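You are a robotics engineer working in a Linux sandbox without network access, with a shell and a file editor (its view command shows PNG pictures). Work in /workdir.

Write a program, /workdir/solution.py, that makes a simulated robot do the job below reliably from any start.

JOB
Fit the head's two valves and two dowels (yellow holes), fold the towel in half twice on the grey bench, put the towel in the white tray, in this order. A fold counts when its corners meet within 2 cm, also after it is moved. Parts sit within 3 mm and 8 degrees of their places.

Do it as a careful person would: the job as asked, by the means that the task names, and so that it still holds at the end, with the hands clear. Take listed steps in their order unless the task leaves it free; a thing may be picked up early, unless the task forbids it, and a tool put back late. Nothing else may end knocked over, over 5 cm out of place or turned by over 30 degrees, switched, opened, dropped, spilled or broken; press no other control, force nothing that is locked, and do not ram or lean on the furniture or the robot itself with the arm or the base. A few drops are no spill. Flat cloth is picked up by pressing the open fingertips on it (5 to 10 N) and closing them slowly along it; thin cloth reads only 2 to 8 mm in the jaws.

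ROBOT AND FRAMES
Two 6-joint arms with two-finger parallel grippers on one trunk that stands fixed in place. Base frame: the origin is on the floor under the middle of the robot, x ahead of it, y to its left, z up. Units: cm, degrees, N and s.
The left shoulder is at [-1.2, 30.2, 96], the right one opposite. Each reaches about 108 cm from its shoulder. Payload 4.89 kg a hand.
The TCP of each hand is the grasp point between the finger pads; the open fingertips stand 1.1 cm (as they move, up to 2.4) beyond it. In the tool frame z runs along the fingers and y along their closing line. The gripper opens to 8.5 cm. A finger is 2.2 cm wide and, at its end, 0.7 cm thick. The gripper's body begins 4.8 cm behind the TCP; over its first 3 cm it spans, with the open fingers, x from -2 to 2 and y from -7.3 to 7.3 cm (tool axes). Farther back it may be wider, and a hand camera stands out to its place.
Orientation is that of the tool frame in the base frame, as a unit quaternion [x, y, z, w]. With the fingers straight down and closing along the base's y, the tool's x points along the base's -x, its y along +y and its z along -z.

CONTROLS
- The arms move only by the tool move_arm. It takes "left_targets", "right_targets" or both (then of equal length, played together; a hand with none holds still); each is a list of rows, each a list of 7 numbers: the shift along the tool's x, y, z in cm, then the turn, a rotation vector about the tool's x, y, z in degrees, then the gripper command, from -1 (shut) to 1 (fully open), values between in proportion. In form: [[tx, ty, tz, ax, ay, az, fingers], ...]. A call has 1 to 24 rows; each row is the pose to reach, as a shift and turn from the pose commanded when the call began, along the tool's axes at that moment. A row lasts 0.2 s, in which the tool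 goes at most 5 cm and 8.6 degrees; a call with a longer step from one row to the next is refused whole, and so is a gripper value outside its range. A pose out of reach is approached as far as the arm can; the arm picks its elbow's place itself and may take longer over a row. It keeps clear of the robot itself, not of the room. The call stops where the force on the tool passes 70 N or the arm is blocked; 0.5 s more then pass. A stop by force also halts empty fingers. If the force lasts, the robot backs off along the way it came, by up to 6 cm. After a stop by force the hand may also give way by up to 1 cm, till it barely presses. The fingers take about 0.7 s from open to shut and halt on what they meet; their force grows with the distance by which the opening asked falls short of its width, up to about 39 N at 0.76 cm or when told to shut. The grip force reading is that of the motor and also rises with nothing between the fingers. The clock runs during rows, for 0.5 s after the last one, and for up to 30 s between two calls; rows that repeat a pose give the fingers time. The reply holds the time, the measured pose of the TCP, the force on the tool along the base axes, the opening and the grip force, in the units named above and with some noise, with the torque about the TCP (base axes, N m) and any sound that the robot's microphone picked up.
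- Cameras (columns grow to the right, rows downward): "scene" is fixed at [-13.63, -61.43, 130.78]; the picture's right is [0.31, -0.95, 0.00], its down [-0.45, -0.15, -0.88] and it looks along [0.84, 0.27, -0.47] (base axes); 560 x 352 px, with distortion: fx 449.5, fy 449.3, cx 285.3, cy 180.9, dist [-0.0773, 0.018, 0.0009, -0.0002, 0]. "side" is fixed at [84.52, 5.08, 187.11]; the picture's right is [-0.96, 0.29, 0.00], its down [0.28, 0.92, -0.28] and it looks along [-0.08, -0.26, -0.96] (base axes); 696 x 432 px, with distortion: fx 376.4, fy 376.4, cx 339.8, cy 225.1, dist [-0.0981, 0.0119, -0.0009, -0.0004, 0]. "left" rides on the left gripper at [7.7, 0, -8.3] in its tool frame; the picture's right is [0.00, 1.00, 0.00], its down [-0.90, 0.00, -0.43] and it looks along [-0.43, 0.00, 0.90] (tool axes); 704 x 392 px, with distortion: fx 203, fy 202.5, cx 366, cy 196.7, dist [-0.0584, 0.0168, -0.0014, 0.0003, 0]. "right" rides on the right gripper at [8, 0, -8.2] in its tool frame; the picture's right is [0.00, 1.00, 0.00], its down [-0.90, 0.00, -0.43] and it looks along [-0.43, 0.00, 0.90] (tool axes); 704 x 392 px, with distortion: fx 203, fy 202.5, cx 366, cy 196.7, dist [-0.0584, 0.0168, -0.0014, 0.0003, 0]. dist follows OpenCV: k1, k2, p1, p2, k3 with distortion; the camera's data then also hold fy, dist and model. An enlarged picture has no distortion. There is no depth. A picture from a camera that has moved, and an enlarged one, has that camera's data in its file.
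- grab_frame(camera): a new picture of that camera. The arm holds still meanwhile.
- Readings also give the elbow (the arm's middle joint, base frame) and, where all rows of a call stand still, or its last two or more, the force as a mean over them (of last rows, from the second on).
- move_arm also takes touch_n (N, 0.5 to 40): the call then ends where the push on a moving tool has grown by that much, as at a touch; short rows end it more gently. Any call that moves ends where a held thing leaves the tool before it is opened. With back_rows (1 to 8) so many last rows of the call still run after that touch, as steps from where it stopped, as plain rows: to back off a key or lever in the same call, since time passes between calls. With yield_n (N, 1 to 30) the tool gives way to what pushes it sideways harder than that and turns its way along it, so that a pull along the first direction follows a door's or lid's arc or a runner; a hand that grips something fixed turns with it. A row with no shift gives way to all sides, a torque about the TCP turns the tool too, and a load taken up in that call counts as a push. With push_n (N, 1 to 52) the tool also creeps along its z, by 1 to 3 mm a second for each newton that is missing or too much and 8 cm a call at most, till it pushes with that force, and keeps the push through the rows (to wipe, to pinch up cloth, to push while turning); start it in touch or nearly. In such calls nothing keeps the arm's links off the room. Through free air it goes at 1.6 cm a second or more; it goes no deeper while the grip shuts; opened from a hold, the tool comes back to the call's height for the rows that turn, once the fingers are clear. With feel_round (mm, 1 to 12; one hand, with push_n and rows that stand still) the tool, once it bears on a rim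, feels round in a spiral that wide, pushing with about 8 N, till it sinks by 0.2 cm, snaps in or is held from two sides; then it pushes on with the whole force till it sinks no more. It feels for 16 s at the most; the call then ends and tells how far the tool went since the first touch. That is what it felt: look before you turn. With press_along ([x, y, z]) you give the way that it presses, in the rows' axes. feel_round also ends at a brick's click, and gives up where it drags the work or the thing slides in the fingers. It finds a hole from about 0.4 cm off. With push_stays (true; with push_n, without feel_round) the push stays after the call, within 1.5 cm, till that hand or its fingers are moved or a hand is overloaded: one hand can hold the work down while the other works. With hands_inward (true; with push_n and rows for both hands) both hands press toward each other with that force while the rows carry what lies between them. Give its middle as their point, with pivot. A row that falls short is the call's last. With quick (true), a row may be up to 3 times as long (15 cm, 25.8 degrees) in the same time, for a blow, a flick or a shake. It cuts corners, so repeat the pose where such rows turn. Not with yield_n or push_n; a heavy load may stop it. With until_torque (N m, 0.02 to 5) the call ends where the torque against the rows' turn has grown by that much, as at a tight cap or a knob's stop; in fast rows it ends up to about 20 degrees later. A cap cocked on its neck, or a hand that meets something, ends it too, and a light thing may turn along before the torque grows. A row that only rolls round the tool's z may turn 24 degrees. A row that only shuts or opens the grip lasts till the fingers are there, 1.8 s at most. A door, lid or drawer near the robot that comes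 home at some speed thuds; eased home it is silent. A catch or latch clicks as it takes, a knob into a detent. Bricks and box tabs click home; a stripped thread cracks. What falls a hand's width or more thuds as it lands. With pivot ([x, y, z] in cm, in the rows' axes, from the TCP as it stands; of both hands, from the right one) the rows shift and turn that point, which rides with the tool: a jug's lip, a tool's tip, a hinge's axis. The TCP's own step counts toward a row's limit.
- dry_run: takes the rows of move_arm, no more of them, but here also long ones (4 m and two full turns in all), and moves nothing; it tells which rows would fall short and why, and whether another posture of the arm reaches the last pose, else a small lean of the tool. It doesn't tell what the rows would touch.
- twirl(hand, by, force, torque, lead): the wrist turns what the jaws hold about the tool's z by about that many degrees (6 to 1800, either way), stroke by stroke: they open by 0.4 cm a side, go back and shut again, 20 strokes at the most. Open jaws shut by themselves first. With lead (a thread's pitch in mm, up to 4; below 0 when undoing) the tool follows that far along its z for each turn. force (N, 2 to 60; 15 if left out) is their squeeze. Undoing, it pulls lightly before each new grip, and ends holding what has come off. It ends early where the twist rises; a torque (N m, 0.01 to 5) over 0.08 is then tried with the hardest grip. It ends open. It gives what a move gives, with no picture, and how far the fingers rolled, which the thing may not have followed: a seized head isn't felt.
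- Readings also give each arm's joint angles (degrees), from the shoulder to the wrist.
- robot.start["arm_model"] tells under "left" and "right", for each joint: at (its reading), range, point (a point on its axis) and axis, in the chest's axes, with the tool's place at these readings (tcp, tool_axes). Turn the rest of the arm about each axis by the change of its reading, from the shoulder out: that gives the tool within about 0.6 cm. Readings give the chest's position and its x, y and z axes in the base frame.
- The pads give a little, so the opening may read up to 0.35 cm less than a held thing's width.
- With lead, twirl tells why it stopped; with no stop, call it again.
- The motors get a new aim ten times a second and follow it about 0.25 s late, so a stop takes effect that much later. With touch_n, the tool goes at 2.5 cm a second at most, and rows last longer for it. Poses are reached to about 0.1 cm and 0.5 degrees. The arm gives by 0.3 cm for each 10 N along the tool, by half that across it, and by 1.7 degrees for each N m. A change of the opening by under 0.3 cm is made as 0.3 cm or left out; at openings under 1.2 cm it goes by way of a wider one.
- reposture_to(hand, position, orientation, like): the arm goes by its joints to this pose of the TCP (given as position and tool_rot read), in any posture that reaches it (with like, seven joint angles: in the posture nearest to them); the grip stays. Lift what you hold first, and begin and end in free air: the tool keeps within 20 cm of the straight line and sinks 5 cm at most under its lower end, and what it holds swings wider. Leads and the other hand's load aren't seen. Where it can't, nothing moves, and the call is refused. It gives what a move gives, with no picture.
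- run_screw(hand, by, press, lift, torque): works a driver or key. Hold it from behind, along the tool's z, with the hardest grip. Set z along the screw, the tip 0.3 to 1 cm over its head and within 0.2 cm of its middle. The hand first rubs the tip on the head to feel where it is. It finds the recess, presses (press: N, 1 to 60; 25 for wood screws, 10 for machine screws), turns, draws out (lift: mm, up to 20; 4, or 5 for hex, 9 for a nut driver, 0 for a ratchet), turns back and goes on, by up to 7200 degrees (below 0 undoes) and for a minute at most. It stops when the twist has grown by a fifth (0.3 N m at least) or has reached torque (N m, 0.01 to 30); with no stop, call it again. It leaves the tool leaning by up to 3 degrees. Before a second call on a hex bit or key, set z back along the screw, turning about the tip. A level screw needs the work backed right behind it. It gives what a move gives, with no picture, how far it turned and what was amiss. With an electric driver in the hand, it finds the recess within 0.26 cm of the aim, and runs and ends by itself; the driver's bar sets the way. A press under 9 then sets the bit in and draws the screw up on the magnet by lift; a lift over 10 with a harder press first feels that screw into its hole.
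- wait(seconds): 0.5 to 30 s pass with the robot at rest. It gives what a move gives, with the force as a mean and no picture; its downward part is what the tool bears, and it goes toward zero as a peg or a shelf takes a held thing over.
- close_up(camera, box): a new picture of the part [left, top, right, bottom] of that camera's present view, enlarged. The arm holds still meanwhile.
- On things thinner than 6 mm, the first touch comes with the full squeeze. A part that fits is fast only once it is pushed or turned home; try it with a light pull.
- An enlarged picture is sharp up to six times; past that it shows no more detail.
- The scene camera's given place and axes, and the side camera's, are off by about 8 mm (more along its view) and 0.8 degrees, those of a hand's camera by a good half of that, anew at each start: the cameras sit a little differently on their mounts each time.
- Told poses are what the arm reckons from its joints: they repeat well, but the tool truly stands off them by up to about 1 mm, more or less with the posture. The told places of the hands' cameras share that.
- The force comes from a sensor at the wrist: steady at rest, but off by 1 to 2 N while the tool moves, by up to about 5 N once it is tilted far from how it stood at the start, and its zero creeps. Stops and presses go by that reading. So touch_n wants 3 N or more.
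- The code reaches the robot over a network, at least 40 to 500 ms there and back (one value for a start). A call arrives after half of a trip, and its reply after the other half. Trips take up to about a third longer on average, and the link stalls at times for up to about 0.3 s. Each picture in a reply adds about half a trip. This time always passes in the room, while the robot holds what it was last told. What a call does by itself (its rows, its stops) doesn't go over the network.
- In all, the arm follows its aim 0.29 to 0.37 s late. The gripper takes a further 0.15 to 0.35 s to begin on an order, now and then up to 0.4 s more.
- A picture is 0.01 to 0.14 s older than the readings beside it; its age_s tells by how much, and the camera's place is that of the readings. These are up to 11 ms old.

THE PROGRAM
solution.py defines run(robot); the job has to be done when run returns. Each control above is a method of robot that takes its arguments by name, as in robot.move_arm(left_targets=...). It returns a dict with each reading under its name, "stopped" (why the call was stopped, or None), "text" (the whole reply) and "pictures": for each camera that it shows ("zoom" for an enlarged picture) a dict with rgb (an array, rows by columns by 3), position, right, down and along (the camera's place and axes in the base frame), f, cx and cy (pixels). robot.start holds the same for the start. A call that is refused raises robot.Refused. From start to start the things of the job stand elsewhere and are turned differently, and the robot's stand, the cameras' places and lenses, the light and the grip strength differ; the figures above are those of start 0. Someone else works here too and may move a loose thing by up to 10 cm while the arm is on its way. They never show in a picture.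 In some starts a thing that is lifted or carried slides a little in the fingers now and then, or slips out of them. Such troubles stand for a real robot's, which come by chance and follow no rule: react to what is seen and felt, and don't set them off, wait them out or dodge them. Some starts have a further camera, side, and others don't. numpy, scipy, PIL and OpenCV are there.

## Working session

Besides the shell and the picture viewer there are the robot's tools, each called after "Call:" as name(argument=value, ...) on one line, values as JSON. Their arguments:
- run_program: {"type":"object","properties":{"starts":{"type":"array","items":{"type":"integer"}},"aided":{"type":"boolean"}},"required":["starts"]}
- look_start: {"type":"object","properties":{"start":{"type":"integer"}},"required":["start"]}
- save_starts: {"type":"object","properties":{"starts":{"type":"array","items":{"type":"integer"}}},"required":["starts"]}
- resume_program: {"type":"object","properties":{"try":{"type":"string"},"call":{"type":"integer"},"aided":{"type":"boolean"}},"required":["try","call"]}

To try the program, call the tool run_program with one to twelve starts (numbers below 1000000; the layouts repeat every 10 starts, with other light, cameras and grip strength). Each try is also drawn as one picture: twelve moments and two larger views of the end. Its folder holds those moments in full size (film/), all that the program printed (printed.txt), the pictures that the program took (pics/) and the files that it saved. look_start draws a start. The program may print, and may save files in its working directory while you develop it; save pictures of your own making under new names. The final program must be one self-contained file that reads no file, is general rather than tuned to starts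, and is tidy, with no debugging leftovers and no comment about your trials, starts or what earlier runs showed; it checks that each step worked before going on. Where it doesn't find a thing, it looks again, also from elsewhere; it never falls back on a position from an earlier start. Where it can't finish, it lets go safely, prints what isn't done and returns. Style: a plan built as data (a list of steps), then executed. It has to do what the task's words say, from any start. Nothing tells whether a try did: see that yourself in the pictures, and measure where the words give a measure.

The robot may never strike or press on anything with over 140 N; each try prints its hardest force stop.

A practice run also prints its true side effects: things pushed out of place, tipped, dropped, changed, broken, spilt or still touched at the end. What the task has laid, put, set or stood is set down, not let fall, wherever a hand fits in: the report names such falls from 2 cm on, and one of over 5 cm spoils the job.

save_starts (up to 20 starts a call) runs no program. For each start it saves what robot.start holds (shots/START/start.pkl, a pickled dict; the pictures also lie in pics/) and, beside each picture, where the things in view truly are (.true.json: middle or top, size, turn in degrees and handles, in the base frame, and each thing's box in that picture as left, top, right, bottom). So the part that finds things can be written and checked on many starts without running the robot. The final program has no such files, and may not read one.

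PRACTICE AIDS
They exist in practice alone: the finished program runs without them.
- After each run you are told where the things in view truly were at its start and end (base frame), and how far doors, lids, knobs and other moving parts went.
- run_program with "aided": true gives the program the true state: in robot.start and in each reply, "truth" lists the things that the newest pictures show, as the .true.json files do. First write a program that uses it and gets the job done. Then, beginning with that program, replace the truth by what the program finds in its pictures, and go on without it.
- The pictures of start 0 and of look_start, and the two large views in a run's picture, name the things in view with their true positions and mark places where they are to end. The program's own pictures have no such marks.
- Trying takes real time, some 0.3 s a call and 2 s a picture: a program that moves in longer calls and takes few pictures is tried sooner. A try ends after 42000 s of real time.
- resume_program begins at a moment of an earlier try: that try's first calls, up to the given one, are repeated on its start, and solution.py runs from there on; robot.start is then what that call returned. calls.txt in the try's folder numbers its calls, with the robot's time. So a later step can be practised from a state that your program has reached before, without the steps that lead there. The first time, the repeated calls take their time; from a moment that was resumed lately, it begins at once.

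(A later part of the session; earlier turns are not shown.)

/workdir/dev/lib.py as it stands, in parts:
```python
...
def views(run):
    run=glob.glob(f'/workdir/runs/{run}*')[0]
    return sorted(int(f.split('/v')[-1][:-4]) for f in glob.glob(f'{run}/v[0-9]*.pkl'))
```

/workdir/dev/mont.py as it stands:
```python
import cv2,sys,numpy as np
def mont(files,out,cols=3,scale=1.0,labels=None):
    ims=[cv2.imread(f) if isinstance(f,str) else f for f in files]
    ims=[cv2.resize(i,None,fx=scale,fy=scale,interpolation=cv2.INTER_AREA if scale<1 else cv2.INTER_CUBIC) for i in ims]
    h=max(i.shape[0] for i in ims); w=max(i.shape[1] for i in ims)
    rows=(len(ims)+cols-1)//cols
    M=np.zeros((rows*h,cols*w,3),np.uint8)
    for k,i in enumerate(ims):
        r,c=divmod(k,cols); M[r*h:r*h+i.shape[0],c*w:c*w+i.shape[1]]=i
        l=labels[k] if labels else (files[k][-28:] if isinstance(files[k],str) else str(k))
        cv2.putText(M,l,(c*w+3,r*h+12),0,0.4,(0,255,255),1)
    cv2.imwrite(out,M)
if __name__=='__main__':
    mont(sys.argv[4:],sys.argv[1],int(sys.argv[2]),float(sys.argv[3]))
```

```bash
cd /workdir && cat src/56_scene.py; cat dev/dbg.py dev/common.py dev/e20.py
```

```text
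# ---------------------------------------------------------------- the scene

ROOM = {"bench": Box.spanning((*BENCH_LOW, 0), (*BENCH_HIGH, BENCH)),
        "side wall": Box.spanning((-50, -100, 0), (130, -75, 250)),
        "back wall": Box.spanning((110, -100, 0), (130, 100, 250)),
        "shelf": Box.spanning((69.7, 20, 0), (115, 120, 200))}
REST = {LEFT: make_pose((45, 12, 105)), RIGHT: make_pose((50, -50, 105))}
LOOKOUTS = np.array([(58, -52, 104, 15, 0, 0), (66, -64, 100, 0, -18, 90), (88, -64, 100, 12, -18, 90),
                     (88, -38, 104, 12, 0, 0), (74, -22, 106, 10, 5, 0), (74, -52, 104, 0, -10, 0)], float)
RING_VIEWS = ((28, (25, 0), 0, (0, -0.2)), (20, (25, 0), 0, (0.6, -0.3)), (20, (25, 0), 0, (-0.6, -0.3)),
              (20, (5, 15), 70, (0, -0.2)), (20, (5, -15), -70, (0, -0.2)), (19, (-8, 0), 0, (0, -0.45)))
PEGS = [(along, across, 3.8) for along in (-4.8, 4.8) for across in (-1.7, 1.7)]


class Scene:
    """What has been seen of the things on the bench."""

    def __init__(self, rig):
        self.rig, self.head, self.views = rig, None, []
        self.loose, self.fitted, self.in_fingers = [], {}, None
        rig.obstacles.update(ROOM)

    def held(self):
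        """The part in the right hand, where it is now."""
        return self.in_fingers and self.in_fingers[0].carried(self.in_fingers[1], self.rig.pose(RIGHT))

    def note_held(self, part):
        pose = self.rig.pose(RIGHT)
        self.in_fingers = part and (part, pose)
        spheres = part.spheres() if part else np.zeros((0, 4))
        self.rig.arms[RIGHT].load = np.c_[(spheres[:, :3] - pose[:3]) @ axes_of(pose), spheres[:, 3]]

    def overview(self, pose):
        self.rig.travel(RIGHT, pose, opening=0.0)
        lens = self.rig.lens(RIGHT, pose)
        box = [*(lens.centre - [1.0, 0.9] * lens.focal), *(lens.centre + [1.0, 0.22] * lens.focal)]
        reply = self.rig.call("close_up", camera=RIGHT, box=[max(int(v), 0) for v in box])
        return self.rig.view(RIGHT, reply["pictures"]["zoom"])

    def note_head(self, head):
        self.head = head
        self.rig.obstacles.update(head.boxes())
        for bore, kind in self.fitted.items():
            self.rig.obstacles[bore] = Spheres(self.seated(kind, bore).spheres())

    def seated(self, kind, bore):
        return Part(kind, self.head.mouth(bore) + (kind.length - kind.sunk) * UP, -UP)

    def calibrate(self):
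        """Finds the head, and from several views of its rings how the right camera sits on its hand."""
        rig = self.rig
        pair = next(filter(None, (ring_pair(yellow_rings(self.overview(pose)), 1.0) for pose in LOOKOUTS)), None)
        if pair is None:
            raise Setback("the head's yellow holes are not to be seen")
        holes = np.array([centre for centre, _ in pair])
        middle, views = holes.mean(axis=0), []
        rig.obstacles["head"] = Box(middle - 5 * UP, (26, 26, 10))
        for distance, lean, yaw, off_axis in RING_VIEWS:
            pose = rig.facing(RIGHT, middle, distance, lean, yaw, off_axis)
            if rig.clearance(RIGHT, pose, 0.0) > 1.0:
                rig.travel(RIGHT, pose)
                views.append(rig.zoom(RIGHT, middle, 6.2))
        holes, rig.mounts[RIGHT] = fit_rings(views, holes)
        self.note_head(Head.seen_in([View(view.picture, rig.mounts[RIGHT]) for view in views], holes))

    def follow_head(self):
        """Checks that the head is where it was, and looks for it if it is not."""
        rig = self.rig
        head = self.head.followed(rig.zoom(RIGHT, self.head.middle, 6.2))
        for pose in [rig.facing(RIGHT, self.head.middle, 30, (0, 0), 0, (0, -0.4)), *LOOKOUTS]:
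            if head:
                break
            pair = ring_pair(yellow_rings(self.overview(pose)), 0.5)
            if pair:
                holes = at_height([centre for centre, _ in pair], self.head.middle[2])
                view = rig.inspect(RIGHT, circle(holes.mean(axis=0), 5.0, 4), 24, -UP)
                head = Head.seen_in([view], holes).followed(view)
        if not head:
            raise Setback("the head is not to be seen")
        self.note_head(head)

    def survey(self):
        """Looks over the bench from several sides and notes what is in the arms' way."""
        obstacles = self.rig.obstacles
        if self.head is None:
            self.calibrate()
        self.views = [self.overview(pose) for pose in LOOKOUTS]
        self.follow_head()
        views = self.views_past("head", "pipe")
        block, tray = find_box(views, woodness, BLOCK_SIZE), find_tray(views)
        if block is None or tray is None:
            raise Setback("the block or the tray is not to be seen")
        obstacles.update(block=block, tray=tray, towel=find_heap(views))
        edges = Edges(views, block.middle, 0.06)
        fits = [edges.fit_standing(Part(DOWEL, block.middle + block.axes @ peg, -UP), 0.15) for peg in PEGS]
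        self.loose = [part for part, score in sorted(fits, key=lambda fit: -fit[1]) if score > 0.27]

    def views_past(self, *names):
        """The views of the last survey with these things blotted out."""
        hidden = [self.rig.obstacles[name].corners(0.1) for name in names]
        return [View(view.picture, self.rig.mounts[RIGHT], view.hidden + hidden) for view in self.views]

    def lying(self, kind):
        """The parts of about this kind that the last survey shows on the bench, best first."""
        found = find_lying(self.views_past("head", "pipe", "towel", "block", "tray"), kind, BENCH)
        for part, score in found[:4]:
            note("guess", part, score)
        return [part for part, score in found[:4] if score > 0.25]

    def strayed(self, kind):
        """The parts of about this kind that the last survey shows on top of other things."""
        for name, level in (("tray", BENCH + Tray.FLOOR), ("head", DECK), ("block", BENCH + BLOCK_SIZE[2])):
            for part, score in find_lying(self.views, kind, level, self.rig.obstacles[name])[:2]:
                if score > 0.3:
                    yield part

    def avoid_all_but(self, part):
        self.loose = [other for other in self.loose if length(other.middle - part.middle) > 1.5]
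        self.rig.obstacles["loose"] = Spheres(np.vstack([np.zeros((1, 4)), *(other.spheres() for other in self.loose)]))


# ---- development hooks
import pickle, time
ARM_MODEL={'left': {'at': [31.33, 24.16, 0.0, 69.09, 93.24, 90.09, 31.34], 'range': [[-170.0, 170.0], [-95.0, 112.0], [0.0, 0.0], [2.0, 164.0], [-66.0, 273.0], [-170.0, 170.0], [-175.0, 175.0]], 'point': [[6.0, 42.0, 0.0], [-1.18, 30.21, 0.0], [-1.18, 30.21, 0.0], [20.5, 32.36, 38.78], [53.93, 12.01, 36.55], [47.32, 1.16, 36.55], [55.87, -4.03, 26.55]], 'axis': [[0.0, 0.0, -1.0], [0.52, 0.8542, 0.0], [0.0, 0.0, 0.0], [0.52, 0.8542, 0.0], [-0.52, -0.8542, 0.0], [0.8542, -0.52, -0.0003], [-0.0006, -0.0015, 1.0]], 'slides': [False, False, False, False, False, False, False], 'tcp': [55.88, -4.01, 12.34], 'tool_axes': [[-1.0, -0.0001, -0.0006], [-0.0001, 1.0, 0.0015], [0.0006, 0.0015, -1.0]]}, 'right': {'at': [-38.17, -15.92, 0.0, 119.69, 103.8, 89.96, -38.13], 'range': [[-170.0, 170.0], [-95.0, 112.0], [0.0, 0.0], [2.0, 164.0], [-66.0, 273.0], [-170.0, 170.0], [-175.0, 175.0]], 'point': [[6.0, -42.0, 0.0], [14.53, -31.15, 0.0], [14.53, -31.15, 0.0], [-2.73, -34.25, 40.87], [27.2, -57.78, 31.54], [35.05, -47.79, 31.54], [42.92, -53.97, 21.55]], 'axis': [[0.0, 0.0, 1.0], [0.618, 0.7862, 0.0], [0.0, 0.0, 0.0], [0.618, 0.7862, 0.0], [-0.618, -0.7862, 0.0], [-0.7862, 0.618, -0.0006], [0.0009, 0.0001, -1.0]], 'slides': [False, False, False, False, False, False, False], 'tcp': [42.93, -53.97, 7.34], 'tool_axes': [[-1.0, 0.0007, -0.0009], [0.0007, 1.0, 0.0001], [0.0009, 0.0001, -1.0]]}}
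def P(*a): print(*[np.round(x,2).tolist() if isinstance(x,(np.ndarray,float,np.floating)) else x for x in a],flush=True)
def tru(rig,name):
    return [t for t in (rig.truth or []) if t['name']==name]
_call=Rig.call
def _c(self,control,**k):
    r=_call(self,control,**k)
    if r.get('truth'): self.truth=r['truth']
    self.ncall=getattr(self,'ncall',0)+1
    known=('stopped','text','truth','pictures','time_s','chest position','chest axes')
    extra={a:b for a,b in r.items() if a not in known and not a.startswith(('left_','right_')) and 'joints allow' not in a and not a.startswith('stopped')}
    if control=='move_arm' and (extra or (r['stopped'] and 'as much as was asked' not in r['stopped'])): L('   [%d]'%self.ncall,str(r['stopped'])[:110],str(extra)[:200])
    return r
Rig.call=_c; Rig.truth=None
_view=Rig.view
def _v(self,camera,picture):
    v=_view(self,camera,picture)
    p={a:b for a,b in picture.items() if a!='rgb'}
    pickle.dump(dict(picture=p,mount=self.mounts.get(camera,np.zeros(6)),hidden=v.hidden,truth=self.truth,camera=camera,poses={h:self.pose(h) for h in self.arms},openings={h:self.opening(h) for h in self.arms}),open('v%03d.pkl'%self.ncall,'wb'))
    return v
Rig.view=_v
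RIGS=[]
_init=Rig.__init__
def _i(self,robot):
    _init(self,robot); RIGS.append(self); self.truth=robot.start.get('truth')
Rig.__init__=_i
LOG=open('log.txt','w')
def L(*a): print(*[np.round(x,2).tolist() if isinstance(x,(np.ndarray,float,np.floating)) else x for x in a],file=LOG,flush=True)
def note(tag,part=None,*a):
    rig=RIGS[-1]; extra=[]
    if isinstance(part,Part):
        extra=[part.kind.name]
        ts=[t for t in rig.truth or [] if 'lapped' in t['name'] or 'dowel' in t['name']]
        if ts:
            t=min(ts,key=lambda t:length(part.middle-t['centre'])); extra+=['<',t['name'][:5],part.middle-t['centre'],'tilt',t['tilt'],round(angle_between(part.axis,-UP)),'>']
        else: extra+=[part.middle]
    elif part is not None: extra=[part]
    L(getattr(rig,'ncall',0),'%.0fs'%rig.state['time_s'],tag,*extra,*a)
def setup(robot):
    if 'arm_model' not in robot.start: robot.start['arm_model']=ARM_MODEL
    for h in (LEFT,RIGHT):
        if h not in robot.start['pictures']:
            robot.start['pictures'][h]=robot.grab_frame(camera=h)['pictures'][h]
    rig=Rig(robot); rig.truth=robot.start.get('truth')
    rig.obstacles=dict(bench=Box.spanning((57.4,-74.5,0),(109.6,16.8,73)),wall=Box.spanning((-50,-100,0),(130,-75,250)),back=Box.spanning((110,-100,0),(130,100,250)),shelf=Box.spanning((69.7,20,0),(115,120,200)))
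    if rig.truth:
        for t in tru(rig,'scraped cylinder head'): rig.obstacles['head']=Box(t['centre'],t['size'],t['yaw'])
    return rig
def towel(rig):
    t=tru(rig,'towel')[0]; P('towel',t['own_corners'],t['lies_open'],t['top_z']); return np.array(t['own_corners'])
def st(rig,h,tag=''):
    s=rig.state; P(tag,rig.ncall,s['time_s'],rig.pose(h),'F',s[h+'_contact_force'],'o',s[h+'_opening'],s[h+'_grasp_force'])
def pinch0(rig,h,at,yaw,lean=(0,0),o=4,rows=3,push=7):
    g=make_pose(at_height(at,74),lean,yaw)
    rig.travel(h,shifted(g,3*UP),opening=o)
    rig.move(h,g,shifted(g,-1.5*UP),step=0.4,touch_n=4); st(rig,h,'touch')
    rig.stand(h,3,push_n=push); st(rig,h,'push')
    rig.grip(h,0,rows,push_n=push); st(rig,h,'shut')
    rig.shift(h,2*UP,step=1); st(rig,h,'lift')
def resumed(robot):
    rig=setup(robot)
    for h in (LEFT,RIGHT):
        if rig.opening(h)<1.0: rig.asked[h]=0.0
    return rig
def go(rig,*ps,**o):
    for p in ps: P('  clear',np.array([rig.clearance(h,p[h],0,(LEFT,RIGHT,'bench')) for h in p]))
    rig.move_both({h:[p[h] for p in ps] for h in (LEFT,RIGHT)},**o); st(rig,LEFT); st(rig,RIGHT)
def pinch1(rig,h,at,yaw,o,lean=(0,0),slide=np.zeros(3),rows=14,push=7):
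    g=make_pose(at_height(at,74.3-tip_retreat(o)),lean,yaw)
    rig.travel(h,shifted(g,4*UP),opening=o)
    rig.move(h,g,shifted(g,-1.8*UP),step=0.4,touch_n=4)
    rig.stand(h,3,push_n=push); p=rig.pose(h); st(rig,h,'push')
    ks=list(np.linspace(0,1,rows+1)[1:])
    rig.play({h:[shifted(p,k*slide) for k in ks]},{h:[o*(1-k) for k in ks]},push_n=push); st(rig,h,'shut')
    rig.shift(h,2*UP,step=1); st(rig,h,'lift')
def calibrated(rig):
    t=tru(rig,'scraped cylinder head')[0]
    dirF=t['yaw']+125.2; O=at_height(np.array(t['centre'])-turn([0,0,dirF])@[1.4,-0.55,0],83)
    vs=[]
    for d,lean,yaw,off in [(28,(25,0),0,(0,-0.2)),(20,(25,0),0,(0.6,-0.3)),(20,(25,0),0,(-0.6,-0.3)),(20,(5,15),70,(0,-0.2)),(20,(5,-15),-70,(0,-0.2))]:
        rig.travel(RIGHT,rig.facing(RIGHT,O,d,lean,yaw,off),opening=0.0); vs.append(rig.zoom(RIGHT,O,6.2))
    holes,rig.mounts[RIGHT]=fit_rings(vs,[O-4.5*heading(dirF),O+4.5*heading(dirF)])
    head=Head.seen_in([View(v.picture,rig.mounts[RIGHT]) for v in vs],holes); P('head',head.holes.round(3).tolist(),head.yaw,dirF,rig.mounts[RIGHT].round(3).tolist())
    rig.obstacles.update(head.boxes()); return head
def tvalve(rig,size):
    t=tru(rig,size+' lapped valve')[0]; P(size,t['centre'],t['yaw'],t['tilt'])
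    a=heading(t['yaw']+90)*np.sin(np.radians(t['tilt']))-UP*np.cos(np.radians(t['tilt']))
    return np.array(t['centre'])-3.9*a,a
def gaxes(a,n,th,side=1):
    th=np.radians(th); z=a*np.cos(th)+n*np.sin(th); x=side*(a*np.sin(th)-n*np.cos(th)); return np.c_[x,cross(z,x),z]
def run(robot):
    rig=Rig(robot); scene=Scene(rig)
    rig.travel(LEFT,REST[LEFT])
    for step in (fit_valve,fit_valve,fit_dowel,fit_dowel):
        for k in range(3):
            try:
                note('STEP '+step.__name__); step(scene); break
            except (Setback,robot.Refused) as e:
                note('SETBACK',str(e)); back_off(scene)
        else: return
    rig.look(RIGHT)
    for b,k in scene.fitted.items(): note('END',scene.seated(k,b))
```

```bash
cd /workdir && cat src/60_fitting.py
```

```text
# ---------------------------------------------------------------- fitting valves and dowels

Hold = namedtuple("Hold", "slant swing depth side")
STEM_SLANT = 55
HOVER = 3.5
FOR_MOVING_ONLY = 10.0


def width_at(part, hold):
    return 2 * (part.kind.top_radius if hold.depth < part.kind.shank else part.kind.radius)


def jaw_for(part, hold):
    return width_at(part, hold) + 0.75


def stands(part):
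    return part.axis[2] < -0.9


def hold_pose(part, hold):
    """The pose in which the fingers close on a part, and how far they reach past its axis.

    They meet it at a depth under its top and at a slant to its axis, swung about that axis,
    with the camera on the side of its top (1) or of its tip (-1).
    """
    inward = heading(0) if stands(part) else unit(part.axis * part.axis[2] - UP)
    inward = turn(hold.swing * part.axis) @ inward
    cos, sin, _ = heading(hold.slant)
    along, outward = cos * part.axis + sin * inward, hold.side * (cos * inward - sin * part.axis)
    axes = np.c_[outward, cross(along, outward), along]
    place = part.at(hold.depth)
    floor = part.tip[2] if stands(part) else part.top[2] - part.kind.top_radius
    lowest = place[2] - np.abs(axes[2, :2]) @ [1.1, jaw_for(part, hold) / 2 + 0.68]
    bite = min(0.3, (floor + 0.06 - lowest) / along[2])
    return pose_from(place + bite * along, axes), bite


def holds_for(part):
    """Ways to hold a part, each with its cost."""
    if stands(part):
        return [(0.04 * slant + 0.3 * (side < 0), Hold(slant, swing, 0.35 - 0.012 * slant, side))
                for slant in (0, 8, 16, 24, 32) for swing in range(0, 360, 15) for side in (1, -1)]
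    if part.kind == DOWEL:
        return [(0.05 * abs(swing), Hold(50, swing, 0.0, 1)) for swing in (0, 10, -10)]
    holds = [(0.03 * abs(swing), Hold(STEM_SLANT, swing, part.kind.shank + 1.4, 1)) for swing in (0, 8, -8, 16, -16)]
    for slant, swing, side in itertools.product(range(52, 125, 6), range(-40, 41, 4), (1, -1)):
        cost = FOR_MOVING_ONLY + 0.02 * abs(swing) + 0.01 * abs(slant - 82) + 0.5 * (side < 0)
        holds += [(cost + 0.2 * farther, Hold(slant, swing, 4.1 - 0.02 * slant + farther, side)) for farther in (0, 1, 2, 3.5)]
        holds += [(cost + 1.0, Hold(slant, swing, at_rim, side)) for at_rim in (-0.4, 0.5)]
    return holds


def best_hold(rig, part):
    """The cheapest hold for which the hand has room, with its cost."""
    arm, things, best = rig.arms[RIGHT], rig.surroundings(RIGHT, ["bench"]), (np.inf, None)
    for cost, hold in sorted(holds_for(part)):
        if cost + 0.3 > best[0]:
            break
        (pose, bite), jaw = hold_pose(part, hold), jaw_for(part, hold)
        if bite < (0.25 if hold.depth < part.kind.shank else 0.15 - 0.6 * abs(heading(hold.slant)[0])):
            continue
        pose = arm.unwound(pose)
        room = min(arm.clearance(shifted(pose, rise * UP), jaw, things) for rise in (0.0, HOVER))
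        if room > 0.05 and arm.clearance(pose, jaw, [ROOM["bench"]]) > -0.1:
            best = min(best, (cost + 0.5 / min(room, 1.5) + 0.002 * abs(pose[5]), hold), key=lambda pair: pair[0])
    return best


def bringing(pose, held, goal, spin):
    """The pose at which the held part lies like the goal, with the hand turned by spin about the vertical."""
    axis = turn(spin * UP) @ held.axis
    change = turn(angle_between(axis, goal.axis) * unit(cross(axis, goal.axis))) @ turn(spin * UP)
    return pose_from(goal.tip + change @ (pose[:3] - held.tip), change @ axes_of(pose))


def measured(views, part, kinds):
    """The part as close views show it, and how well they show it."""
    for blur, slides in ((0.1, (0.0, -0.5, 0.5)), (0.035, (0.0,))):
        edges = Edges(views, part.middle, blur)
        if stands(part):
            part, score = edges.fit_standing(part, 2 * blur)
            continue
        starts = [Part(kind, at_height(part.at(slide), part.top[2] + kind.top_radius - part.kind.top_radius), part.axis)
                  for kind in kinds for slide in slides]
        part, score = max((edges.fit_lying(start, 2 * blur) for start in starts),
                          key=lambda fit: fit[1] + 0.2 * fit[0].kind.top_radius)
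    return part, score


def single_out(scene, guesses, kinds):
    """The first of the guessed parts that close views confirm, and those views."""
    for guess in guesses:
        views = []
        for wish in ((0.25, 0.0, -1.0), 0.6 * guess.axis - UP):
            views.append(scene.rig.inspect(RIGHT, guess.spheres()[::2, :3], 24, wish, views))
        part, score = measured(views, guess, kinds)
        note("close", part, score)
        scene.avoid_all_but(guess)
        if score > 0.36:
            return part, views
    raise Setback("no part is where one seemed to be")


def check_held(scene):
    """Makes sure that the part is still in the fingers, and sees whether it has slid in them."""
    rig, part = scene.rig, scene.held()
    if rig.opening(RIGHT) < 2 * part.kind.radius - 0.25:
        raise Setback(f"the {part.kind.name} is not in the fingers")
    pose = rig.pose(RIGHT)
    axes, view = axes_of(pose), rig.zoom(RIGHT, part.at(1.0), 2.2)

    def slid(values):
        change = turn(10 * values[3] * axes[:, 1])
        return Part(part.kind, pose[:3] + change @ (part.top - pose[:3]) + axes @ values[:3], change @ part.axis)

    values = np.zeros(4)
    for blur in (0.08, 0.03):
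        edges = Edges([view], part.top, blur, (0.0, 1.0, 0.4))
        values, score = climb(lambda v: edges.score(slid(v)) - 0.1 * length(v), values, np.full(4, 2 * blur))
    _, unmoved = climb(lambda v: edges.score(slid([*v, 0.0])) - 3.0 * length(v) ** 2, np.zeros(3), np.full(3, 0.04))
    note("in hand", part, score, unmoved, values, edges.agreement(slid(values)))
    if score > unmoved + 0.12:
        scene.note_held(slid(values * [1, 0, 1, 1]))
        note("SLID", scene.held())


def pick(scene, part, views, kinds):
    """Takes a part up. Tells whether it can be fitted as it is held."""
    rig = scene.rig
    cost, hold = best_hold(rig, part)
    note("hold", None, cost, hold)
    if hold is None:
        raise Setback(f"the hand has no room at the {part.kind.name}")
    rig.travel(RIGHT, shifted(hold_pose(part, hold)[0], HOVER * UP), opening=jaw_for(part, hold))
    view = rig.zoom(RIGHT, part.at(1.5), 1.5 + 0.3 * part.kind.length)
    seen, _ = measured([view, *views], part, kinds)
    shown = Edges([view], seen.middle, 0.07).agreement(seen)[:2].max()
    note("last", seen, shown)
    if shown < 0.25:
        raise Setback(f"the {part.kind.name} has moved")
    if seen.kind != part.kind:
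        return pick(scene, seen, [view, *views], [seen.kind])
    part, (pose, _) = seen, hold_pose(seen, hold)
    rig.move(RIGHT, shifted(pose, 2.5 * UP), pose, step=0.4, touch_n=4)
    if length(rig.pose(RIGHT)[:3] - pose[:3]) > 0.3:
        raise Setback(f"something is in the way at the {part.kind.name}")
    note("down", None, rig.pose(RIGHT) - pose, rig.force(RIGHT))
    if abs(rig.grip(RIGHT, 0.0) - width_at(part, hold)) > 0.3:
        note("missed", None, rig.opening(RIGHT))
        rig.grip(RIGHT, jaw_for(part, hold))
        raise Setback(f"the fingers missed the {part.kind.name}")
    pose = rig.pose(RIGHT)
    between_pads = np.eye(3) - np.outer(*[axes_of(pose)[:, 1]] * 2)
    scene.note_held(Part(part.kind, pose[:3] + between_pads @ (part.top - pose[:3]), between_pads @ part.axis))
    rig.shift(RIGHT, HOVER * UP, step=0.4)
    check_held(scene)
    return hold.slant == STEM_SLANT


def let_go(scene, gap, away):
    rig = scene.rig
    rig.grip(RIGHT, rig.opening(RIGHT) + gap)
    scene.note_held(None)
    clear = shifted(rig.pose(RIGHT), away)
    if rig.move(RIGHT, clear, step=0.4):
        rig.move(RIGHT, clear, step=0.4)


def free_place(scene):
    """Where and how the held part can be laid so that the hand can take it as it has to for fitting."""
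    rig, arm, held = scene.rig, scene.rig.arms[RIGHT], scene.held()
    things = rig.surroundings(RIGHT, ["bench"])
    places = at_height(Chart(BENCH_LOW + 9, BENCH_HIGH - 9, 1 / 3).places.reshape(-1, 2), BENCH + 1)
    rooms = np.min([thing.distance(places) for thing in things], axis=0)
    order = np.argsort(np.linalg.norm(places - held.middle, axis=1) - 5 * np.minimum(rooms, 10.0))
    for needed, k, spin in itertools.product((1.8, 0.7), order[rooms[order] > 5.0], sorted(range(-180, 180, 30), key=abs)):
        yaw = bearing(held.axis) + spin
        goal, *rolled = [Part.lying(held.kind, places[k] - held.kind.length / 2 * heading(yaw + roll), yaw + roll)
                         for roll in (0, -12, 12)]
        poses = [bringing(rig.pose(RIGHT), held, goal, spin)]
        poses += [hold_pose(part, Hold(STEM_SLANT, 0, part.kind.shank + 1.4, 1))[0] for part in rolled]
        if all(arm.clearance(arm.unwound(shifted(pose, rise * UP)), rig.opening(RIGHT) + 0.8, things) > needed
               for pose in poses for rise in (0.0, HOVER)):
            return goal, poses[0]
    raise Setback(f"there is no free place for the {held.kind.name}")


def lay_aside(scene):
    rig = scene.rig
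    goal, pose = free_place(scene)
    rig.travel(RIGHT, shifted(pose, HOVER * UP))
    check_held(scene)
    rig.move(RIGHT, bringing(rig.pose(RIGHT), scene.held(), goal, 0.0), step=0.3, touch_n=4)
    note("laid", goal, rig.pose(RIGHT) - pose)
    let_go(scene, 0.8, HOVER * UP)
    return goal


def upright_over(scene, bore, spin=0.0):
    """The pose at which the held part stands with its tip at the mouth of a bore."""
    held = scene.held()
    goal = Part(held.kind, scene.head.mouth(bore) + held.kind.length * UP, -UP)
    return scene.rig.arms[RIGHT].unwound(bringing(scene.rig.pose(RIGHT), held, goal, spin))


def approach(scene, bore, rise):
    """Brings the held part upright near its bore, with the yellow holes in view."""
    rig = scene.rig
    outward = unit(at_height(scene.head.mouth(bore) - scene.head.middle, 0.0))
    choices = []
    for spin in range(-180, 180, 10):
        pose = upright_over(scene, bore, spin)
        camera_side = unit(at_height(axes_of(pose)[:, 0], 0.0))
        lookout = shifted(pose, rise + 1.5 * UP - 4.5 * camera_side)
        if min(rig.clearance(RIGHT, np.r_[end[:5], end[5] + turned], 1.5, ["head", "pipe", *scene.fitted])
               for end in (shifted(pose, -2 * UP), lookout) for turned in (-6, 6)) > 1.5:
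            wished = 1.0 if scene.held().kind in VALVES else -0.5
            choices.append((abs(camera_side @ outward - wished) + 0.003 * abs(pose[5]), lookout))
    lookout = rig.first_free(RIGHT, choices, 1.0, 1.0)
    rig.travel(RIGHT, lookout)
    scene.follow_head()
    if length(rig.pose(RIGHT)[:3] - lookout[:3]) > 1.0:
        raise Setback("the head has moved")
    check_held(scene)


def find_bore(rig, pose, depth, push):
    """Feels for a bore's mouth with the held part's tip, round the pose at which it should be there."""
    down = [float(v) for v in -rig.tool(RIGHT)[1][2]]
    for attempt, width in enumerate((3, 3, 3, 4, 6)):
        aim = shifted(pose, 0.1 * bool(attempt) * heading(120 * attempt))
        rig.move(RIGHT, shifted(aim, 0.3 * UP), step=0.3)
        rig.move(RIGHT, shifted(aim, -1.5 * depth * UP), step=0.12, touch_n=4)
        note("touch", None, rig.pose(RIGHT) - pose, rig.force(RIGHT))
        for manner in ({"yield_n": 2}, {"feel_round": width}):
            if rig.pose(RIGHT)[2] > pose[2] - depth:
                rig.stand(RIGHT, 8, press_along=down, push_n=push, **manner)
                note("felt", None, rig.pose(RIGHT) - pose, rig.force(RIGHT))
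        if rig.pose(RIGHT)[2] < pose[2] - depth:
            return True
        rig.shift(RIGHT, (pose[2] + 0.3 - rig.pose(RIGHT)[2]) * UP, step=0.3)
    return False


def insert(scene, bore):
    """Sets the held part into its bore and lets go of it."""
    rig, kind = scene.rig, scene.held().kind
    rise = (DECK + 2.0 - scene.head.mouth(bore)[2]) * UP
    approach(scene, bore, rise)
    pose = upright_over(scene, bore)
    if rig.move(RIGHT, shifted(pose, rise), step=1.5) or rig.move(RIGHT, shifted(pose, 0.6 * UP), step=0.5, touch_n=4):
        raise Setback(f"the {kind.name} did not get to its bore")
    if not find_bore(rig, pose, *((0.9, 7) if kind in VALVES else (0.3, 16))):
        rig.move(RIGHT, shifted(pose, rise), step=0.5)
        raise Setback(f"the {kind.name} did not find its bore")
    let_go(scene, 0.4, -5.0 * axes_of(pose)[:, 2])
    rig.shift(RIGHT, 3.0 * UP)


def press_home(scene, kind, bore):
    """Presses on a part with the shut fingertips, harder and harder, till it is down at its place."""
    rig, top = scene.rig, scene.seated(kind, bore).top
    if kind in VALVES:
        top = top + 0.2 * unit(at_height(scene.head.middle - top, 0.0))
    above = make_pose(at_height(top, DECK + 4.5), yaw=wrap(2 * bearing(scene.head.middle - top) + 180) / 2)
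    rig.travel(RIGHT, above, opening=0.0)
    rig.move(RIGHT, np.r_[top - 0.5 * UP, above[3:]], step=0.25, touch_n=4)
    note("press touch", None, rig.pose(RIGHT)[2] - top[2], rig.force(RIGHT))
    for force in (6, 12) if kind in VALVES else (12, 25, 38, 50):
        rig.stand(RIGHT, 10, push_n=force, yield_n=2)
        proud = rig.pose(RIGHT)[2] - top[2]
        note("pressed", None, proud, rig.force(RIGHT))
        if proud < 0.12:
            break
    rig.stand(RIGHT, 6, push_n=3, yield_n=2)
    rig.move(RIGHT, above, step=1.0)
    if abs(proud) > 0.28:
        raise Setback(f"the {kind.name} is not at the height of its place")


def look_at_seat(scene, kind, bore):
    view = scene.rig.inspect(RIGHT, circle(scene.head.middle, 4.5, 4), 22, -UP)
    scene.follow_head()
    part = scene.seated(kind, bore)
    note("seat", part, Edges([view], part.top, 0.04).agreement(part), [
        float(np.median(view.sample(view.smooth(1.0)[..., 1], circle(c, [0.1, 0.2, 0.3]))))
        for c in (scene.seated(BIG_VALVE, "big guide").top, scene.seated(SMALL_VALVE, "small guide").top, scene.head.place(Head.BOLT_HOLES[0]))])


def seat(scene, bore):
    kind = scene.held().kind
    insert(scene, bore)
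    look_at_seat(scene, kind, bore)
    press_home(scene, kind, bore)
    scene.fitted[bore] = kind
    look_at_seat(scene, kind, bore)


def fit_valve(scene):
    kinds = [kind for kind in VALVES if kind not in scene.fitted.values()]
    if scene.held():
        guesses = [lay_aside(scene)]
    else:
        scene.survey()
        lying = scene.lying(kinds[-1])
        scene.loose += lying[:len(kinds)]
        guesses = itertools.chain(lying, scene.strayed(kinds[-1]))
    for _ in range(3):
        if pick(scene, *single_out(scene, guesses, kinds), kinds):
            return seat(scene, "big guide" if scene.held().kind == BIG_VALVE else "small guide")
        guesses = [lay_aside(scene)]
    raise Setback("the valve cannot be held as it has to be")


def fit_dowel(scene):
    if not scene.held():
        scene.survey()
        pick(scene, *single_out(scene, scene.loose or itertools.chain(scene.lying(DOWEL), scene.strayed(DOWEL)), [DOWEL]), [DOWEL])
    seat(scene, next(bore for bore in ("first hole", "second hole") if bore not in scene.fitted))


def back_off(scene):
    """Gets the right hand clear of the work after a setback."""
    rig, held = scene.rig, scene.held()
    rig.stand(RIGHT, 3)
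    if held and rig.opening(RIGHT) < 2 * held.kind.radius - 0.25:
        scene.note_held(None)
    for _ in range(4):
        if rig.clearance(RIGHT, rig.pose(RIGHT), rig.opening(RIGHT), ["side wall"]) < 1.5:
            rig.shift(RIGHT, 2.5 * UP, step=0.5)
```

```bash
cd /workdir && cat src/50_head.py src/54_parts.py; ls runs | tail -30; cat dev/lib.py dev/show.py dev/sum.sh dev/ed.py
```

```text
# ---------------------------------------------------------------- finding the head

BENCH = 73.0
DECK = BENCH + 10.03
RING_RADIUS, RING_SPACING = 0.815, 9.08


def circle(centre, radius, count=48):
    """Points on level circles, one row of them for each radius."""
    return centre + np.multiply.outer(radius, np.array([heading(a) for a in np.arange(count) * 360 / count]))


def fit_circle(points):
    """The centre, radius and scatter of points on a level circle."""
    flat = points[:, :2]
    *centre, rest = np.linalg.lstsq(np.c_[2 * flat, np.ones(len(flat))], (flat ** 2).sum(axis=1), rcond=None)[0]
    radii = np.linalg.norm(flat - centre, axis=1)
    return np.array([*centre, points[0, 2]]), radii.mean(), radii.std()


def outlines(mask, least=1):
    found = cv2.findContours(mask.astype(np.uint8), cv2.RETR_EXTERNAL, cv2.CHAIN_APPROX_NONE)[0]
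    return sorted((line[:, 0] for line in found if len(line) >= least), key=cv2.contourArea, reverse=True)


def yellowness(view):
    """How yellow each pixel is, and whether it is as yellow as the rings round the dowel holes."""
    image = view.smooth(0.8)
    yellow = np.minimum(image[..., 0], 1.15 * image[..., 1]) - image[..., 2]
    return yellow, (yellow > 0.36 * image.max(axis=2)) & (yellow > 14)


def yellow_rings(view):
    """The centre and the outer edge's pixels of each yellow ring that shows whole."""
    yellow, mask = yellowness(view)
    rings = []
    for line in outlines(mask, 16):
        hull = cv2.convexHull(line)[:, 0]
        if len(hull) < 6:
            continue
        centre, radius, scatter = fit_circle(view.on_level(hull, DECK))
        if abs(radius - RING_RADIUS) > 0.17 or scatter > 0.06:
            continue
        radii = np.linspace(radius - 0.15, radius + 0.2, 36)
        values = view.sample(yellow, circle(centre, radii))
        values = values - values[-4:].mean(axis=0)
        inside = np.clip(values / np.maximum(values[:4].mean(axis=0), 1), 0, 1).sum(axis=0)
        edge = centre + circle(np.zeros(3), 1.0) * (radii[0] + 0.01 * (inside - 0.5))[:, None]
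        rings.append((centre, view.project(edge)))
    return rings


def ring_pair(rings, slack):
    pairs = [pair for pair in itertools.combinations(rings, 2)
             if abs(length(pair[0][0] - pair[1][0]) - RING_SPACING) < slack]
    return pairs[0] if pairs else None


def fit_rings(views, holes):
    """The places of the two dowel holes and the camera's mount with which the views agree best."""
    seen = [(view.picture, k, edge) for view in views for centre, edge in yellow_rings(view)
            for k, hole in enumerate(holes) if length(centre - hole) < 3.5]
    if min(sum(k == hole for _, k, _ in seen) for hole in (0, 1)) < 4:
        raise Setback("the yellow holes do not show")

    def misfit(values):
        errors = [np.linalg.norm(View(picture, values[4:]).on_level(edge, DECK)[:, :2] - values[2 * k:2 * k + 2], axis=1)
                  - RING_RADIUS for picture, k, edge in seen]
        return np.concatenate([*errors, 0.05 * values[4:], [20 * (length(values[:2] - values[2:4]) - RING_SPACING)]])

    fit = least_squares(misfit, np.r_[holes[0][:2], holes[1][:2], np.zeros(6)], loss="soft_l1", f_scale=0.03)
    note("calibrated", None, len(seen), fit.x, np.percentile(np.abs(fit.fun), [50, 95]) * 10)
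    if np.percentile(np.abs(fit.fun), 95) > 0.2:
        raise Setback("the views of the yellow holes disagree")
    return at_height(fit.x[:4].reshape(2, 2), DECK), fit.x[4:]


class Head:
    """The cylinder head. Its measures are given in the frame of its two yellow holes."""

    BORES = {"big guide": (1.055, -0.985, -4.0), "small guide": (-1.305, 0.905, -4.0),
             "first hole": (-RING_SPACING / 2, 0.0, 0.0), "second hole": (RING_SPACING / 2, 0.0, 0.0)}
    BOLT_HOLES = ((0.25, -5.0, 0.0), (-0.9, 4.9, 0.0))

    def __init__(self, holes):
        self.holes, self.middle = holes, holes.mean(axis=0)
        self.yaw = bearing(holes[1] - holes[0])

    @classmethod
    def seen_in(cls, views, holes):
        """Of the two ways round that the head may lie, the one whose bolt holes are dark."""
        def contrast(head):
            values = [view.sample(view.smooth(1.0)[..., 1], circle(head.place(hole), [0.3, 0.8]))
                      for view in views for hole in cls.BOLT_HOLES]
            return np.mean([np.log((outer + 10) / (inner + 10)) * (inner > 0) * (outer > 0) for inner, outer in values])

        return max((cls(holes), cls(holes[::-1])), key=contrast)

    def followed(self, view):
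        """The head as the view shows it near its known place, or None if it is not there."""
        blur = 0.09 * view.focal[0] / length(self.middle - view.place)
        yellow = cv2.GaussianBlur(yellowness(view)[1].astype(np.float32), (0, 0), blur)

        def moved(values):
            return self.middle + [*values[:2], 0.0] + (self.holes - self.middle) @ turn(10 * values[2] * UP).T

        def overlap(values):
            rings = [view.sample(yellow, circle(hole, RING_RADIUS + np.array([-0.09, 0.09]))) for hole in moved(values)]
            return np.mean([inner - outer for inner, outer in rings]) - 0.1 * length(values)

        values, score = climb(overlap, np.zeros(3), np.full(3, 0.1))
        return Head(moved(values)) if score > 0.17 else None

    def place(self, local):
        return self.middle + turn(self.yaw * UP) @ local

    def mouth(self, bore):
        return self.place(self.BORES[bore])

    def boxes(self):
        return {"head": Box(self.place((-0.25, 0.6, -5.0)), (17.8, 17.5, 10.0), self.yaw - 125.2),
                "pipe": Box(self.place((7.6, -6.8, -6.0)), (3.4, 4.4, 8.0), self.yaw - 125.2)}


# ---------------------------------------------------------------- finding valves and dowels

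Kind = namedtuple("Kind", "name length top_radius radius shank sunk")
BIG_VALVE = Kind("big valve", 7.8, 1.365, 0.275, 1.5, 5.1)
SMALL_VALVE = Kind("small valve", 7.8, 1.165, 0.275, 1.35, 5.1)
DOWEL = Kind("dowel", 2.0, 0.45, 0.45, 0.1, 0.75)
VALVES = (BIG_VALVE, SMALL_VALVE)


class Part:
    """A valve or a dowel: the middle of its upper end and the way from there to its tip."""

    def __init__(self, kind, top, axis):
        self.kind, self.top, self.axis = kind, np.asarray(top, float), unit(axis)
        self.middle, self.tip = self.at(kind.length / 2), self.at(kind.length)

    @classmethod
    def lying(cls, kind, place, yaw, level=BENCH):
        """The part as it rests on its side, on its tip or on the bench's front edge."""
        way = heading(yaw)
        borne = np.clip((place[0] - BENCH_LOW[0] - 0.2) / max(-way[0], 1e-3), 3.0, 7.7)
        slope = (kind.top_radius - kind.radius) / borne
        return cls(kind, at_height(place, level + kind.top_radius), way - slope * UP)

    def at(self, depth):
        return self.top + np.multiply.outer(depth, self.axis)

    def carried(self, start, end):
        """The part after the hand that holds it has gone from one pose to another."""
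        change = axes_of(end) @ axes_of(start).T
        return Part(self.kind, end[:3] + change @ (self.top - start[:3]), change @ self.axis)

    def across(self, eye):
        side = unit(cross(self.axis, self.middle - eye))
        return side, cross(side, self.axis)

    def spheres(self):
        kind, (side, far) = self.kind, self.across(self.middle + [1.0, 2.0, 9.0])
        ring = circle(np.zeros(3), kind.top_radius - kind.radius, 10)[:, :2] @ [side, far]
        points = np.vstack([self.at(np.arange(0.3, kind.length, 0.6)), self.at(0.2) + ring])
        return np.c_[points, np.full(len(points), kind.radius)]

    def edges(self, eye):
        """For the shank, the top and the tip, points on the edges that show from the eye and their directions."""
        kind, (side, far) = self.kind, self.across(eye)
        shank = self.at(np.linspace(kind.shank, kind.length - 0.2, 10))
        outward, around = COMPASS @ [side, far], COMPASS @ [far, -side]
        end = slice(3, 10) if (self.tip - eye) @ self.axis < 0 else slice(15, 22)
        return [(np.vstack([shank + kind.radius * side, shank - kind.radius * side]), self.axis),
                (self.at(0.02) + kind.top_radius * outward, around),
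                (self.tip + 0.95 * kind.radius * outward[end], around[end])]


COMPASS = circle(np.zeros(3), 1.0, 24)[:, :2]


def edge_field(shade, sigma, free):
    """For each pixel the cosine and sine of twice its gradient's angle, faded where it is weak, and whether it counts."""
    right, down = (cv2.Sobel(shade, -1, *order) * (sigma / 8) for order in ((1, 0), (0, 1)))
    weight = free / ((right ** 2 + down ** 2).mean(axis=2) + 0.015 ** 2)
    return np.dstack([(right ** 2 - down ** 2).mean(axis=2) * weight, (2 * right * down).mean(axis=2) * weight, free])


class Edges:
    """The edges in some views, at a blur in cm as seen at a place; weights tell how much a thing's edges count."""

    def __init__(self, views, place, blur, weights=(1.0, 1.0, 0.2)):
        self.views, self.weights, self.fields = views, weights, []
        for view in views:
            sigma = max(0.8, blur * view.focal[0] / length(place - view.place))
            self.fields.append(edge_field(np.log(view.smooth(sigma) + 12), sigma, view.open_part()))

    def agreement(self, thing):
        """How well each of a thing's edges shows, from -1 to 1."""
        sums = []
        for view, field in zip(self.views, self.fields):
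            edges = thing.edges(view.place)
            points = np.vstack([points for points, _ in edges])
            x, y = (view.project(np.vstack([points + 0.02 * way for points, way in edges])) - view.project(points)).T
            values = view.sample(field, points)
            match = (values[:, 0] * (y * y - x * x) - values[:, 1] * 2 * x * y) / (x * x + y * y + 1e-12)
            firsts = np.cumsum([0] + [len(points) for points, _ in edges[:-1]])
            sums.append(np.add.reduceat([match, values[:, 2] + 0.3 / len(self.views)], firsts, axis=1))
        return np.divide(*np.sum(sums, axis=0))

    def score(self, thing):
        agreement = self.agreement(thing)
        weights = np.ones(len(agreement)) if self.weights is None else np.array(self.weights)
        return (2 * np.average(agreement, weights=weights) + agreement[weights >= 1].min()) / 3

    def fit(self, make, start, steps):
        values, score = climb(lambda values: self.score(make(values)), start, steps)
        return make(values), score

    def fit_lying(self, part, step):
        level = part.top[2] - part.kind.top_radius
        return self.fit(lambda values: Part.lying(part.kind, values, values[2], level),
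                        (*part.top[:2], bearing(part.axis)), (step, step, 120 * step / part.kind.length))

    def fit_standing(self, part, step):
        return self.fit(lambda values: Part(part.kind, at_height(values, part.top[2]), -UP), part.top[:2], (step, step))


def shanks(views, kind, level, support, count=24):
    """The middles and bearings of pairs of edges on a level surface that look like the shank of this kind."""
    chart = Chart(BENCH_LOW - [6, 2], BENCH_HIGH, 8)
    field = np.zeros(3)
    for view in views:
        shade = chart.draw(view, np.log(view.smooth(0.6) + 12), level + 0.6)
        free = ndimage.binary_erosion(chart.draw(view, view.open_part(), level + 0.6) > 0.99, iterations=2)
        field = field + edge_field(cv2.GaussianBlur(shade, (0, 0), 0.6), 1.0, free)
    field = field[..., :2] / (field[..., 2:] + 0.7)
    offsets, span = Chart((-9, -9), (9.1, 9.1), chart.scale).places, 0.85 * (kind.length - kind.shank)
    answers, yaws = [], np.arange(0, 180, 4.0)
    for yaw in yaws:
        match = (field @ heading(-2 * yaw)[:2]).astype(np.float32)
        along, off = np.abs(offsets @ heading(yaw)[:2]), offsets @ heading(yaw + 90)[:2]
        course = (along < span / 2) - 0.6 * (np.abs(along - span / 2 - 2.5 - span / 4) < span / 4)
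        lines = [np.exp(-((off - side * 0.9 * kind.radius) / 0.12) ** 2) * course for side in (-1, 1)]
        answers.append(np.minimum(*(cv2.filter2D(match, -1, line / line.clip(0).sum(), borderType=cv2.BORDER_CONSTANT)
                                    for line in lines)))
    best, found = np.max(answers, axis=0), []
    if support:
        best[support.distance(at_height(chart.places, BENCH + 0.2)) > 0] = 0
    while len(found) < count and best.max() > 0.1:
        cell = np.unravel_index(best.argmax(), best.shape)
        found.append((chart.places[cell], yaws[np.argmax([answer[cell] for answer in answers])]))
        best[np.linalg.norm(chart.places - chart.places[cell], axis=-1) < 0.6 * span] = 0
    return found


def find_lying(views, kind, level, support=None):
    """The parts like this kind that may lie on a level surface, with their scores, best first."""
    found = []
    edges = Edges(views, at_height((BENCH_LOW + BENCH_HIGH) / 2, level), 0.1)
    for middle, yaw in shanks(views, kind, level, support):
        guesses = [Part.lying(kind, middle - share * kind.length * heading(way)[:2], way, level)
                   for way in (yaw, yaw + 180) for share in np.arange(0.3, 0.9, 0.03)]
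        part, score = edges.fit_lying(max(guesses, key=edges.score), 0.2)
        if np.all((BENCH_LOW + 0.3 < part.top[:2]) & (part.top[:2] < BENCH_HIGH - 0.3)):
            found.append((part, score))
    distinct = []
    for part, score in sorted(found, key=lambda fit: -fit[1]):
        if all(Spheres(other.spheres()).distance(part.spheres()[:, :3]).min() > 0.1 for other, _ in distinct):
            distinct.append((part, score))
    return distinct


020_start5
021_start5
022_start5
023_start10
023_start11
023_start12
023_start13
023_start14
023_start15
023_start16
023_start17
023_start18
023_start19
024_start5
025_start20
025_start21
025_start22
025_start23
025_start24
025_start26
025_start27
025_start28
025_start29
026_start5
027_start31
027_start32
027_start33
027_start36
027_start38
027_start39
import glob,pickle,sys,os
for f in sorted(glob.glob('/workdir/src/*.py')): exec(compile(open(f).read(),f,'exec'))
from mont import mont
np.set_printoptions(precision=2,suppress=True,linewidth=160)
class Fake:
    def __init__(s,n): s.start=pickle.load(open(f'/workdir/shots/{n}/start.pkl','rb'))
def load(run,n,mount=None):
    run=glob.glob(f'/workdir/runs/{run}*')[0] if not os.path.isdir(str(run)) else run
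    d=pickle.load(open(f'{run}/v{n:03d}.pkl','rb'))
    vs=sorted(glob.glob(f'{run}/v[0-9]*.pkl'),key=lambda f:int(f.split('/v')[-1][:-4])); ps=sorted([f for f in glob.glob(f'{run}/pics/*.png')],key=lambda f:int(os.path.basename(f).split('_')[0]))
    f=ps[len(ps)-len(vs)+vs.index(f'{run}/v{n:03d}.pkl')]
    d['picture']['rgb']=cv2.imread(f)[:,:,::-1].copy()
    v=View(d['picture'],d['mount'] if mount is None else mount,d['hidden']); v.d=d
    return v
def bgr(v): return np.ascontiguousarray(v.rgb[:,:,::-1])
def views(run):
    run=glob.glob(f'/workdir/runs/{run}*')[0]
    return sorted(int(f.split('/v')[-1][:-4]) for f in glob.glob(f'{run}/v[0-9]*.pkl'))
import sys; sys.path.insert(0,'/workdir/dev')
from lib import *
# show.py cols scale run:n,n,n run:n ...   (n=all for all)
ims=[];labs=[]
if os.path.exists('/tmp/m.png'): os.remove('/tmp/m.png')
for a in sys.argv[3:]:
    run,ns=a.split(':')
    vs=views(run)
    for n in (vs if ns=='all' else [vs[int(k)] if int(k)<0 else int(k) for k in ns.split(',')]):
        im=bgr(load(run,n))
        if os.environ.get('G'): im=(255*(im/255.)**float(os.environ['G'])).astype(np.uint8)
        ims.append(im); labs.append(f'{run}:{n}')
mont(ims,'/tmp/m.png',int(sys.argv[1]),float(sys.argv[2]),labs)
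#!/bin/sh
# sum.sh RUN pattern
for d in /workdir/runs/$1*; do echo "== $(basename $d)"; grep -E "$2" $d/log.txt | grep -v '^ *\[' | cut -c1-${3:-130}; done
def sub(f,a,b):
    f='/workdir/'+f; s=open(f).read(); assert a in s,(f,a); open(f,'w').write(s.replace(a,b,1))
def swap(f,start,end,b):
    f='/workdir/'+f; s=open(f).read(); i=s.index(start); j=s.index(end,i+1) if end else len(s); open(f,'w').write(s[:i]+b+s[j:])
```

```bash
cd /workdir/dev && ls ../runs | grep 015 && python3 - <<'E'
from lib import *
for s in range(10):
    pass
import glob
rs=sorted(glob.glob('/workdir/runs/015*'))
print(rs[0], views(os.path.basename(rs[0])))
E
cat e15.py | head -50; cat e13.py
```

```text
015_start0
015_start1
015_start2
015_start3
015_start4
015_start5
015_start6
015_start7
015_start8
015_start9
/workdir/runs/015_start0 [2, 4, 6, 8, 10, 12, 14, 16, 18, 20, 22, 24, 26, 28, 30, 32, 34, 36, 39, 41, 43]
def run(robot):
    rig=resumed(robot); R=RIGHT; rig.asked[R]=0.0
    G=np.array([75.68,-48.89,79.34])
    A=rig.tool(R)[1]
    r=rig.call('move_arm',right_targets=[[0,0,0,0,0,0,-1]]*3,push_n=8,feel_round=3,press_along=[float(v) for v in A.T@-UP]); P(r['text'])
    rig.zoom(R,G+4*UP,5); tvalve(rig,'big'); st(rig,R)
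    P(rig.shift(R,-5*UP,step=0.2,touch_n=5)); rig.zoom(R,G+3*UP,4); tvalve(rig,'big'); st(rig,R)
    rig.grip(R,3.1); st(rig,R); rig.zoom(R,G+3*UP,4); tvalve(rig,'big'); rig.shift(R,6*UP); rig.zoom(R,G+2*UP,4); tvalve(rig,'big')
    rig.move(R,make_pose(G+5*UP),opening=0); rig.stand(R,3); P(rig.move(R,make_pose(G+1*UP),step=0.3,touch_n=4)); st(rig,R); rig.stand(R,5,push_n=15); st(rig,R)
    rig.shift(R,6*UP); rig.zoom(R,G+2*UP,4); tvalve(rig,'big')
def run(robot):
    rig=setup(robot)
    def shot(h,pose,box=None):
        try: rig.travel(h,np.array(pose,float),opening=0.0)
        except Setback as e: P('skip',e); return False
        if box: rig.view(h,rig.call('close_up',camera=h,box=box)['pictures']['zoom'])
        return True
    B=[160,10,572,240]
    for pose in [(58,-52,104,15,0,0),(72,-64,103,5,-5,0),(76,-42,105,10,0,0),(84,-55,101,15,0,-80),(88,-60,98,20,0,0),(66,-56,101,0,0,-90)]:
        if shot(RIGHT,pose,B): P('survey',rig.ncall,pose)
    T={}
    for p in [(72,-55,110,5,0,0)]:
        shot(RIGHT,p); rig.look(RIGHT); T.update({t['name']:t for t in rig.truth}); P('wide',rig.ncall)
    t=T['scraped cylinder head']; rig.obstacles['head']=Box(t['centre'],t['size'],t['yaw'])
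    dirF=t['yaw']+125.4; O=at_height(np.array(t['centre'])-turn([0,0,dirF])@[1.36,-0.51,0],83)
    for name in ('big lapped valve','small lapped valve','valve block'):
        if name not in T: P('missing',name); continue
        c=np.array(T[name]['centre'])
        for lean,yaw,off in [((15,-10),0,(0,0)),((0,-20),-80,(0,0)),((40,0),0,(0,0))]:
            if shot(RIGHT,rig.facing(RIGHT,c,30,lean,yaw,off)): rig.zoom(RIGHT,c,5.5 if 'lapped' in name else 8); P(name,rig.ncall)
    for d,lean,yaw,off in [(19,(25,0),0,(0,-0.2)),(28,(25,0),0,(0,-0.2)),(20,(25,0),0,(0.6,-0.3)),(20,(25,0),0,(-0.6,-0.3)),(20,(5,15),70,(0,-0.2)),(20,(-5,5),140,(0,-0.2)),(20,(5,-15),-70,(0,-0.2)),(20,(-5,-10),-130,(0,-0.2))]:
        if shot(RIGHT,rig.facing(RIGHT,O,d,lean,yaw,off)): rig.zoom(RIGHT,O,6.2); P('head',rig.ncall)
    if shot(LEFT,(72,-5,108,15,0,0),B): P('towel',rig.ncall)
    P('time',rig.state['time_s'])
```

```bash
cd /workdir/dev && G=0.7 python3 show.py 3 0.75 015_start0:-1 015_start1:-1 015_start2:-1 015_start3:-1 015_start4:-1 015_start5:-1 015_start6:-1 015_start7:-1 015_start8:-1 015_start9:-1 && python3 -c "
from PIL import Image; print(Image.open('/tmp/m.png').size)"
```

```text
(1584, 1168)
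```

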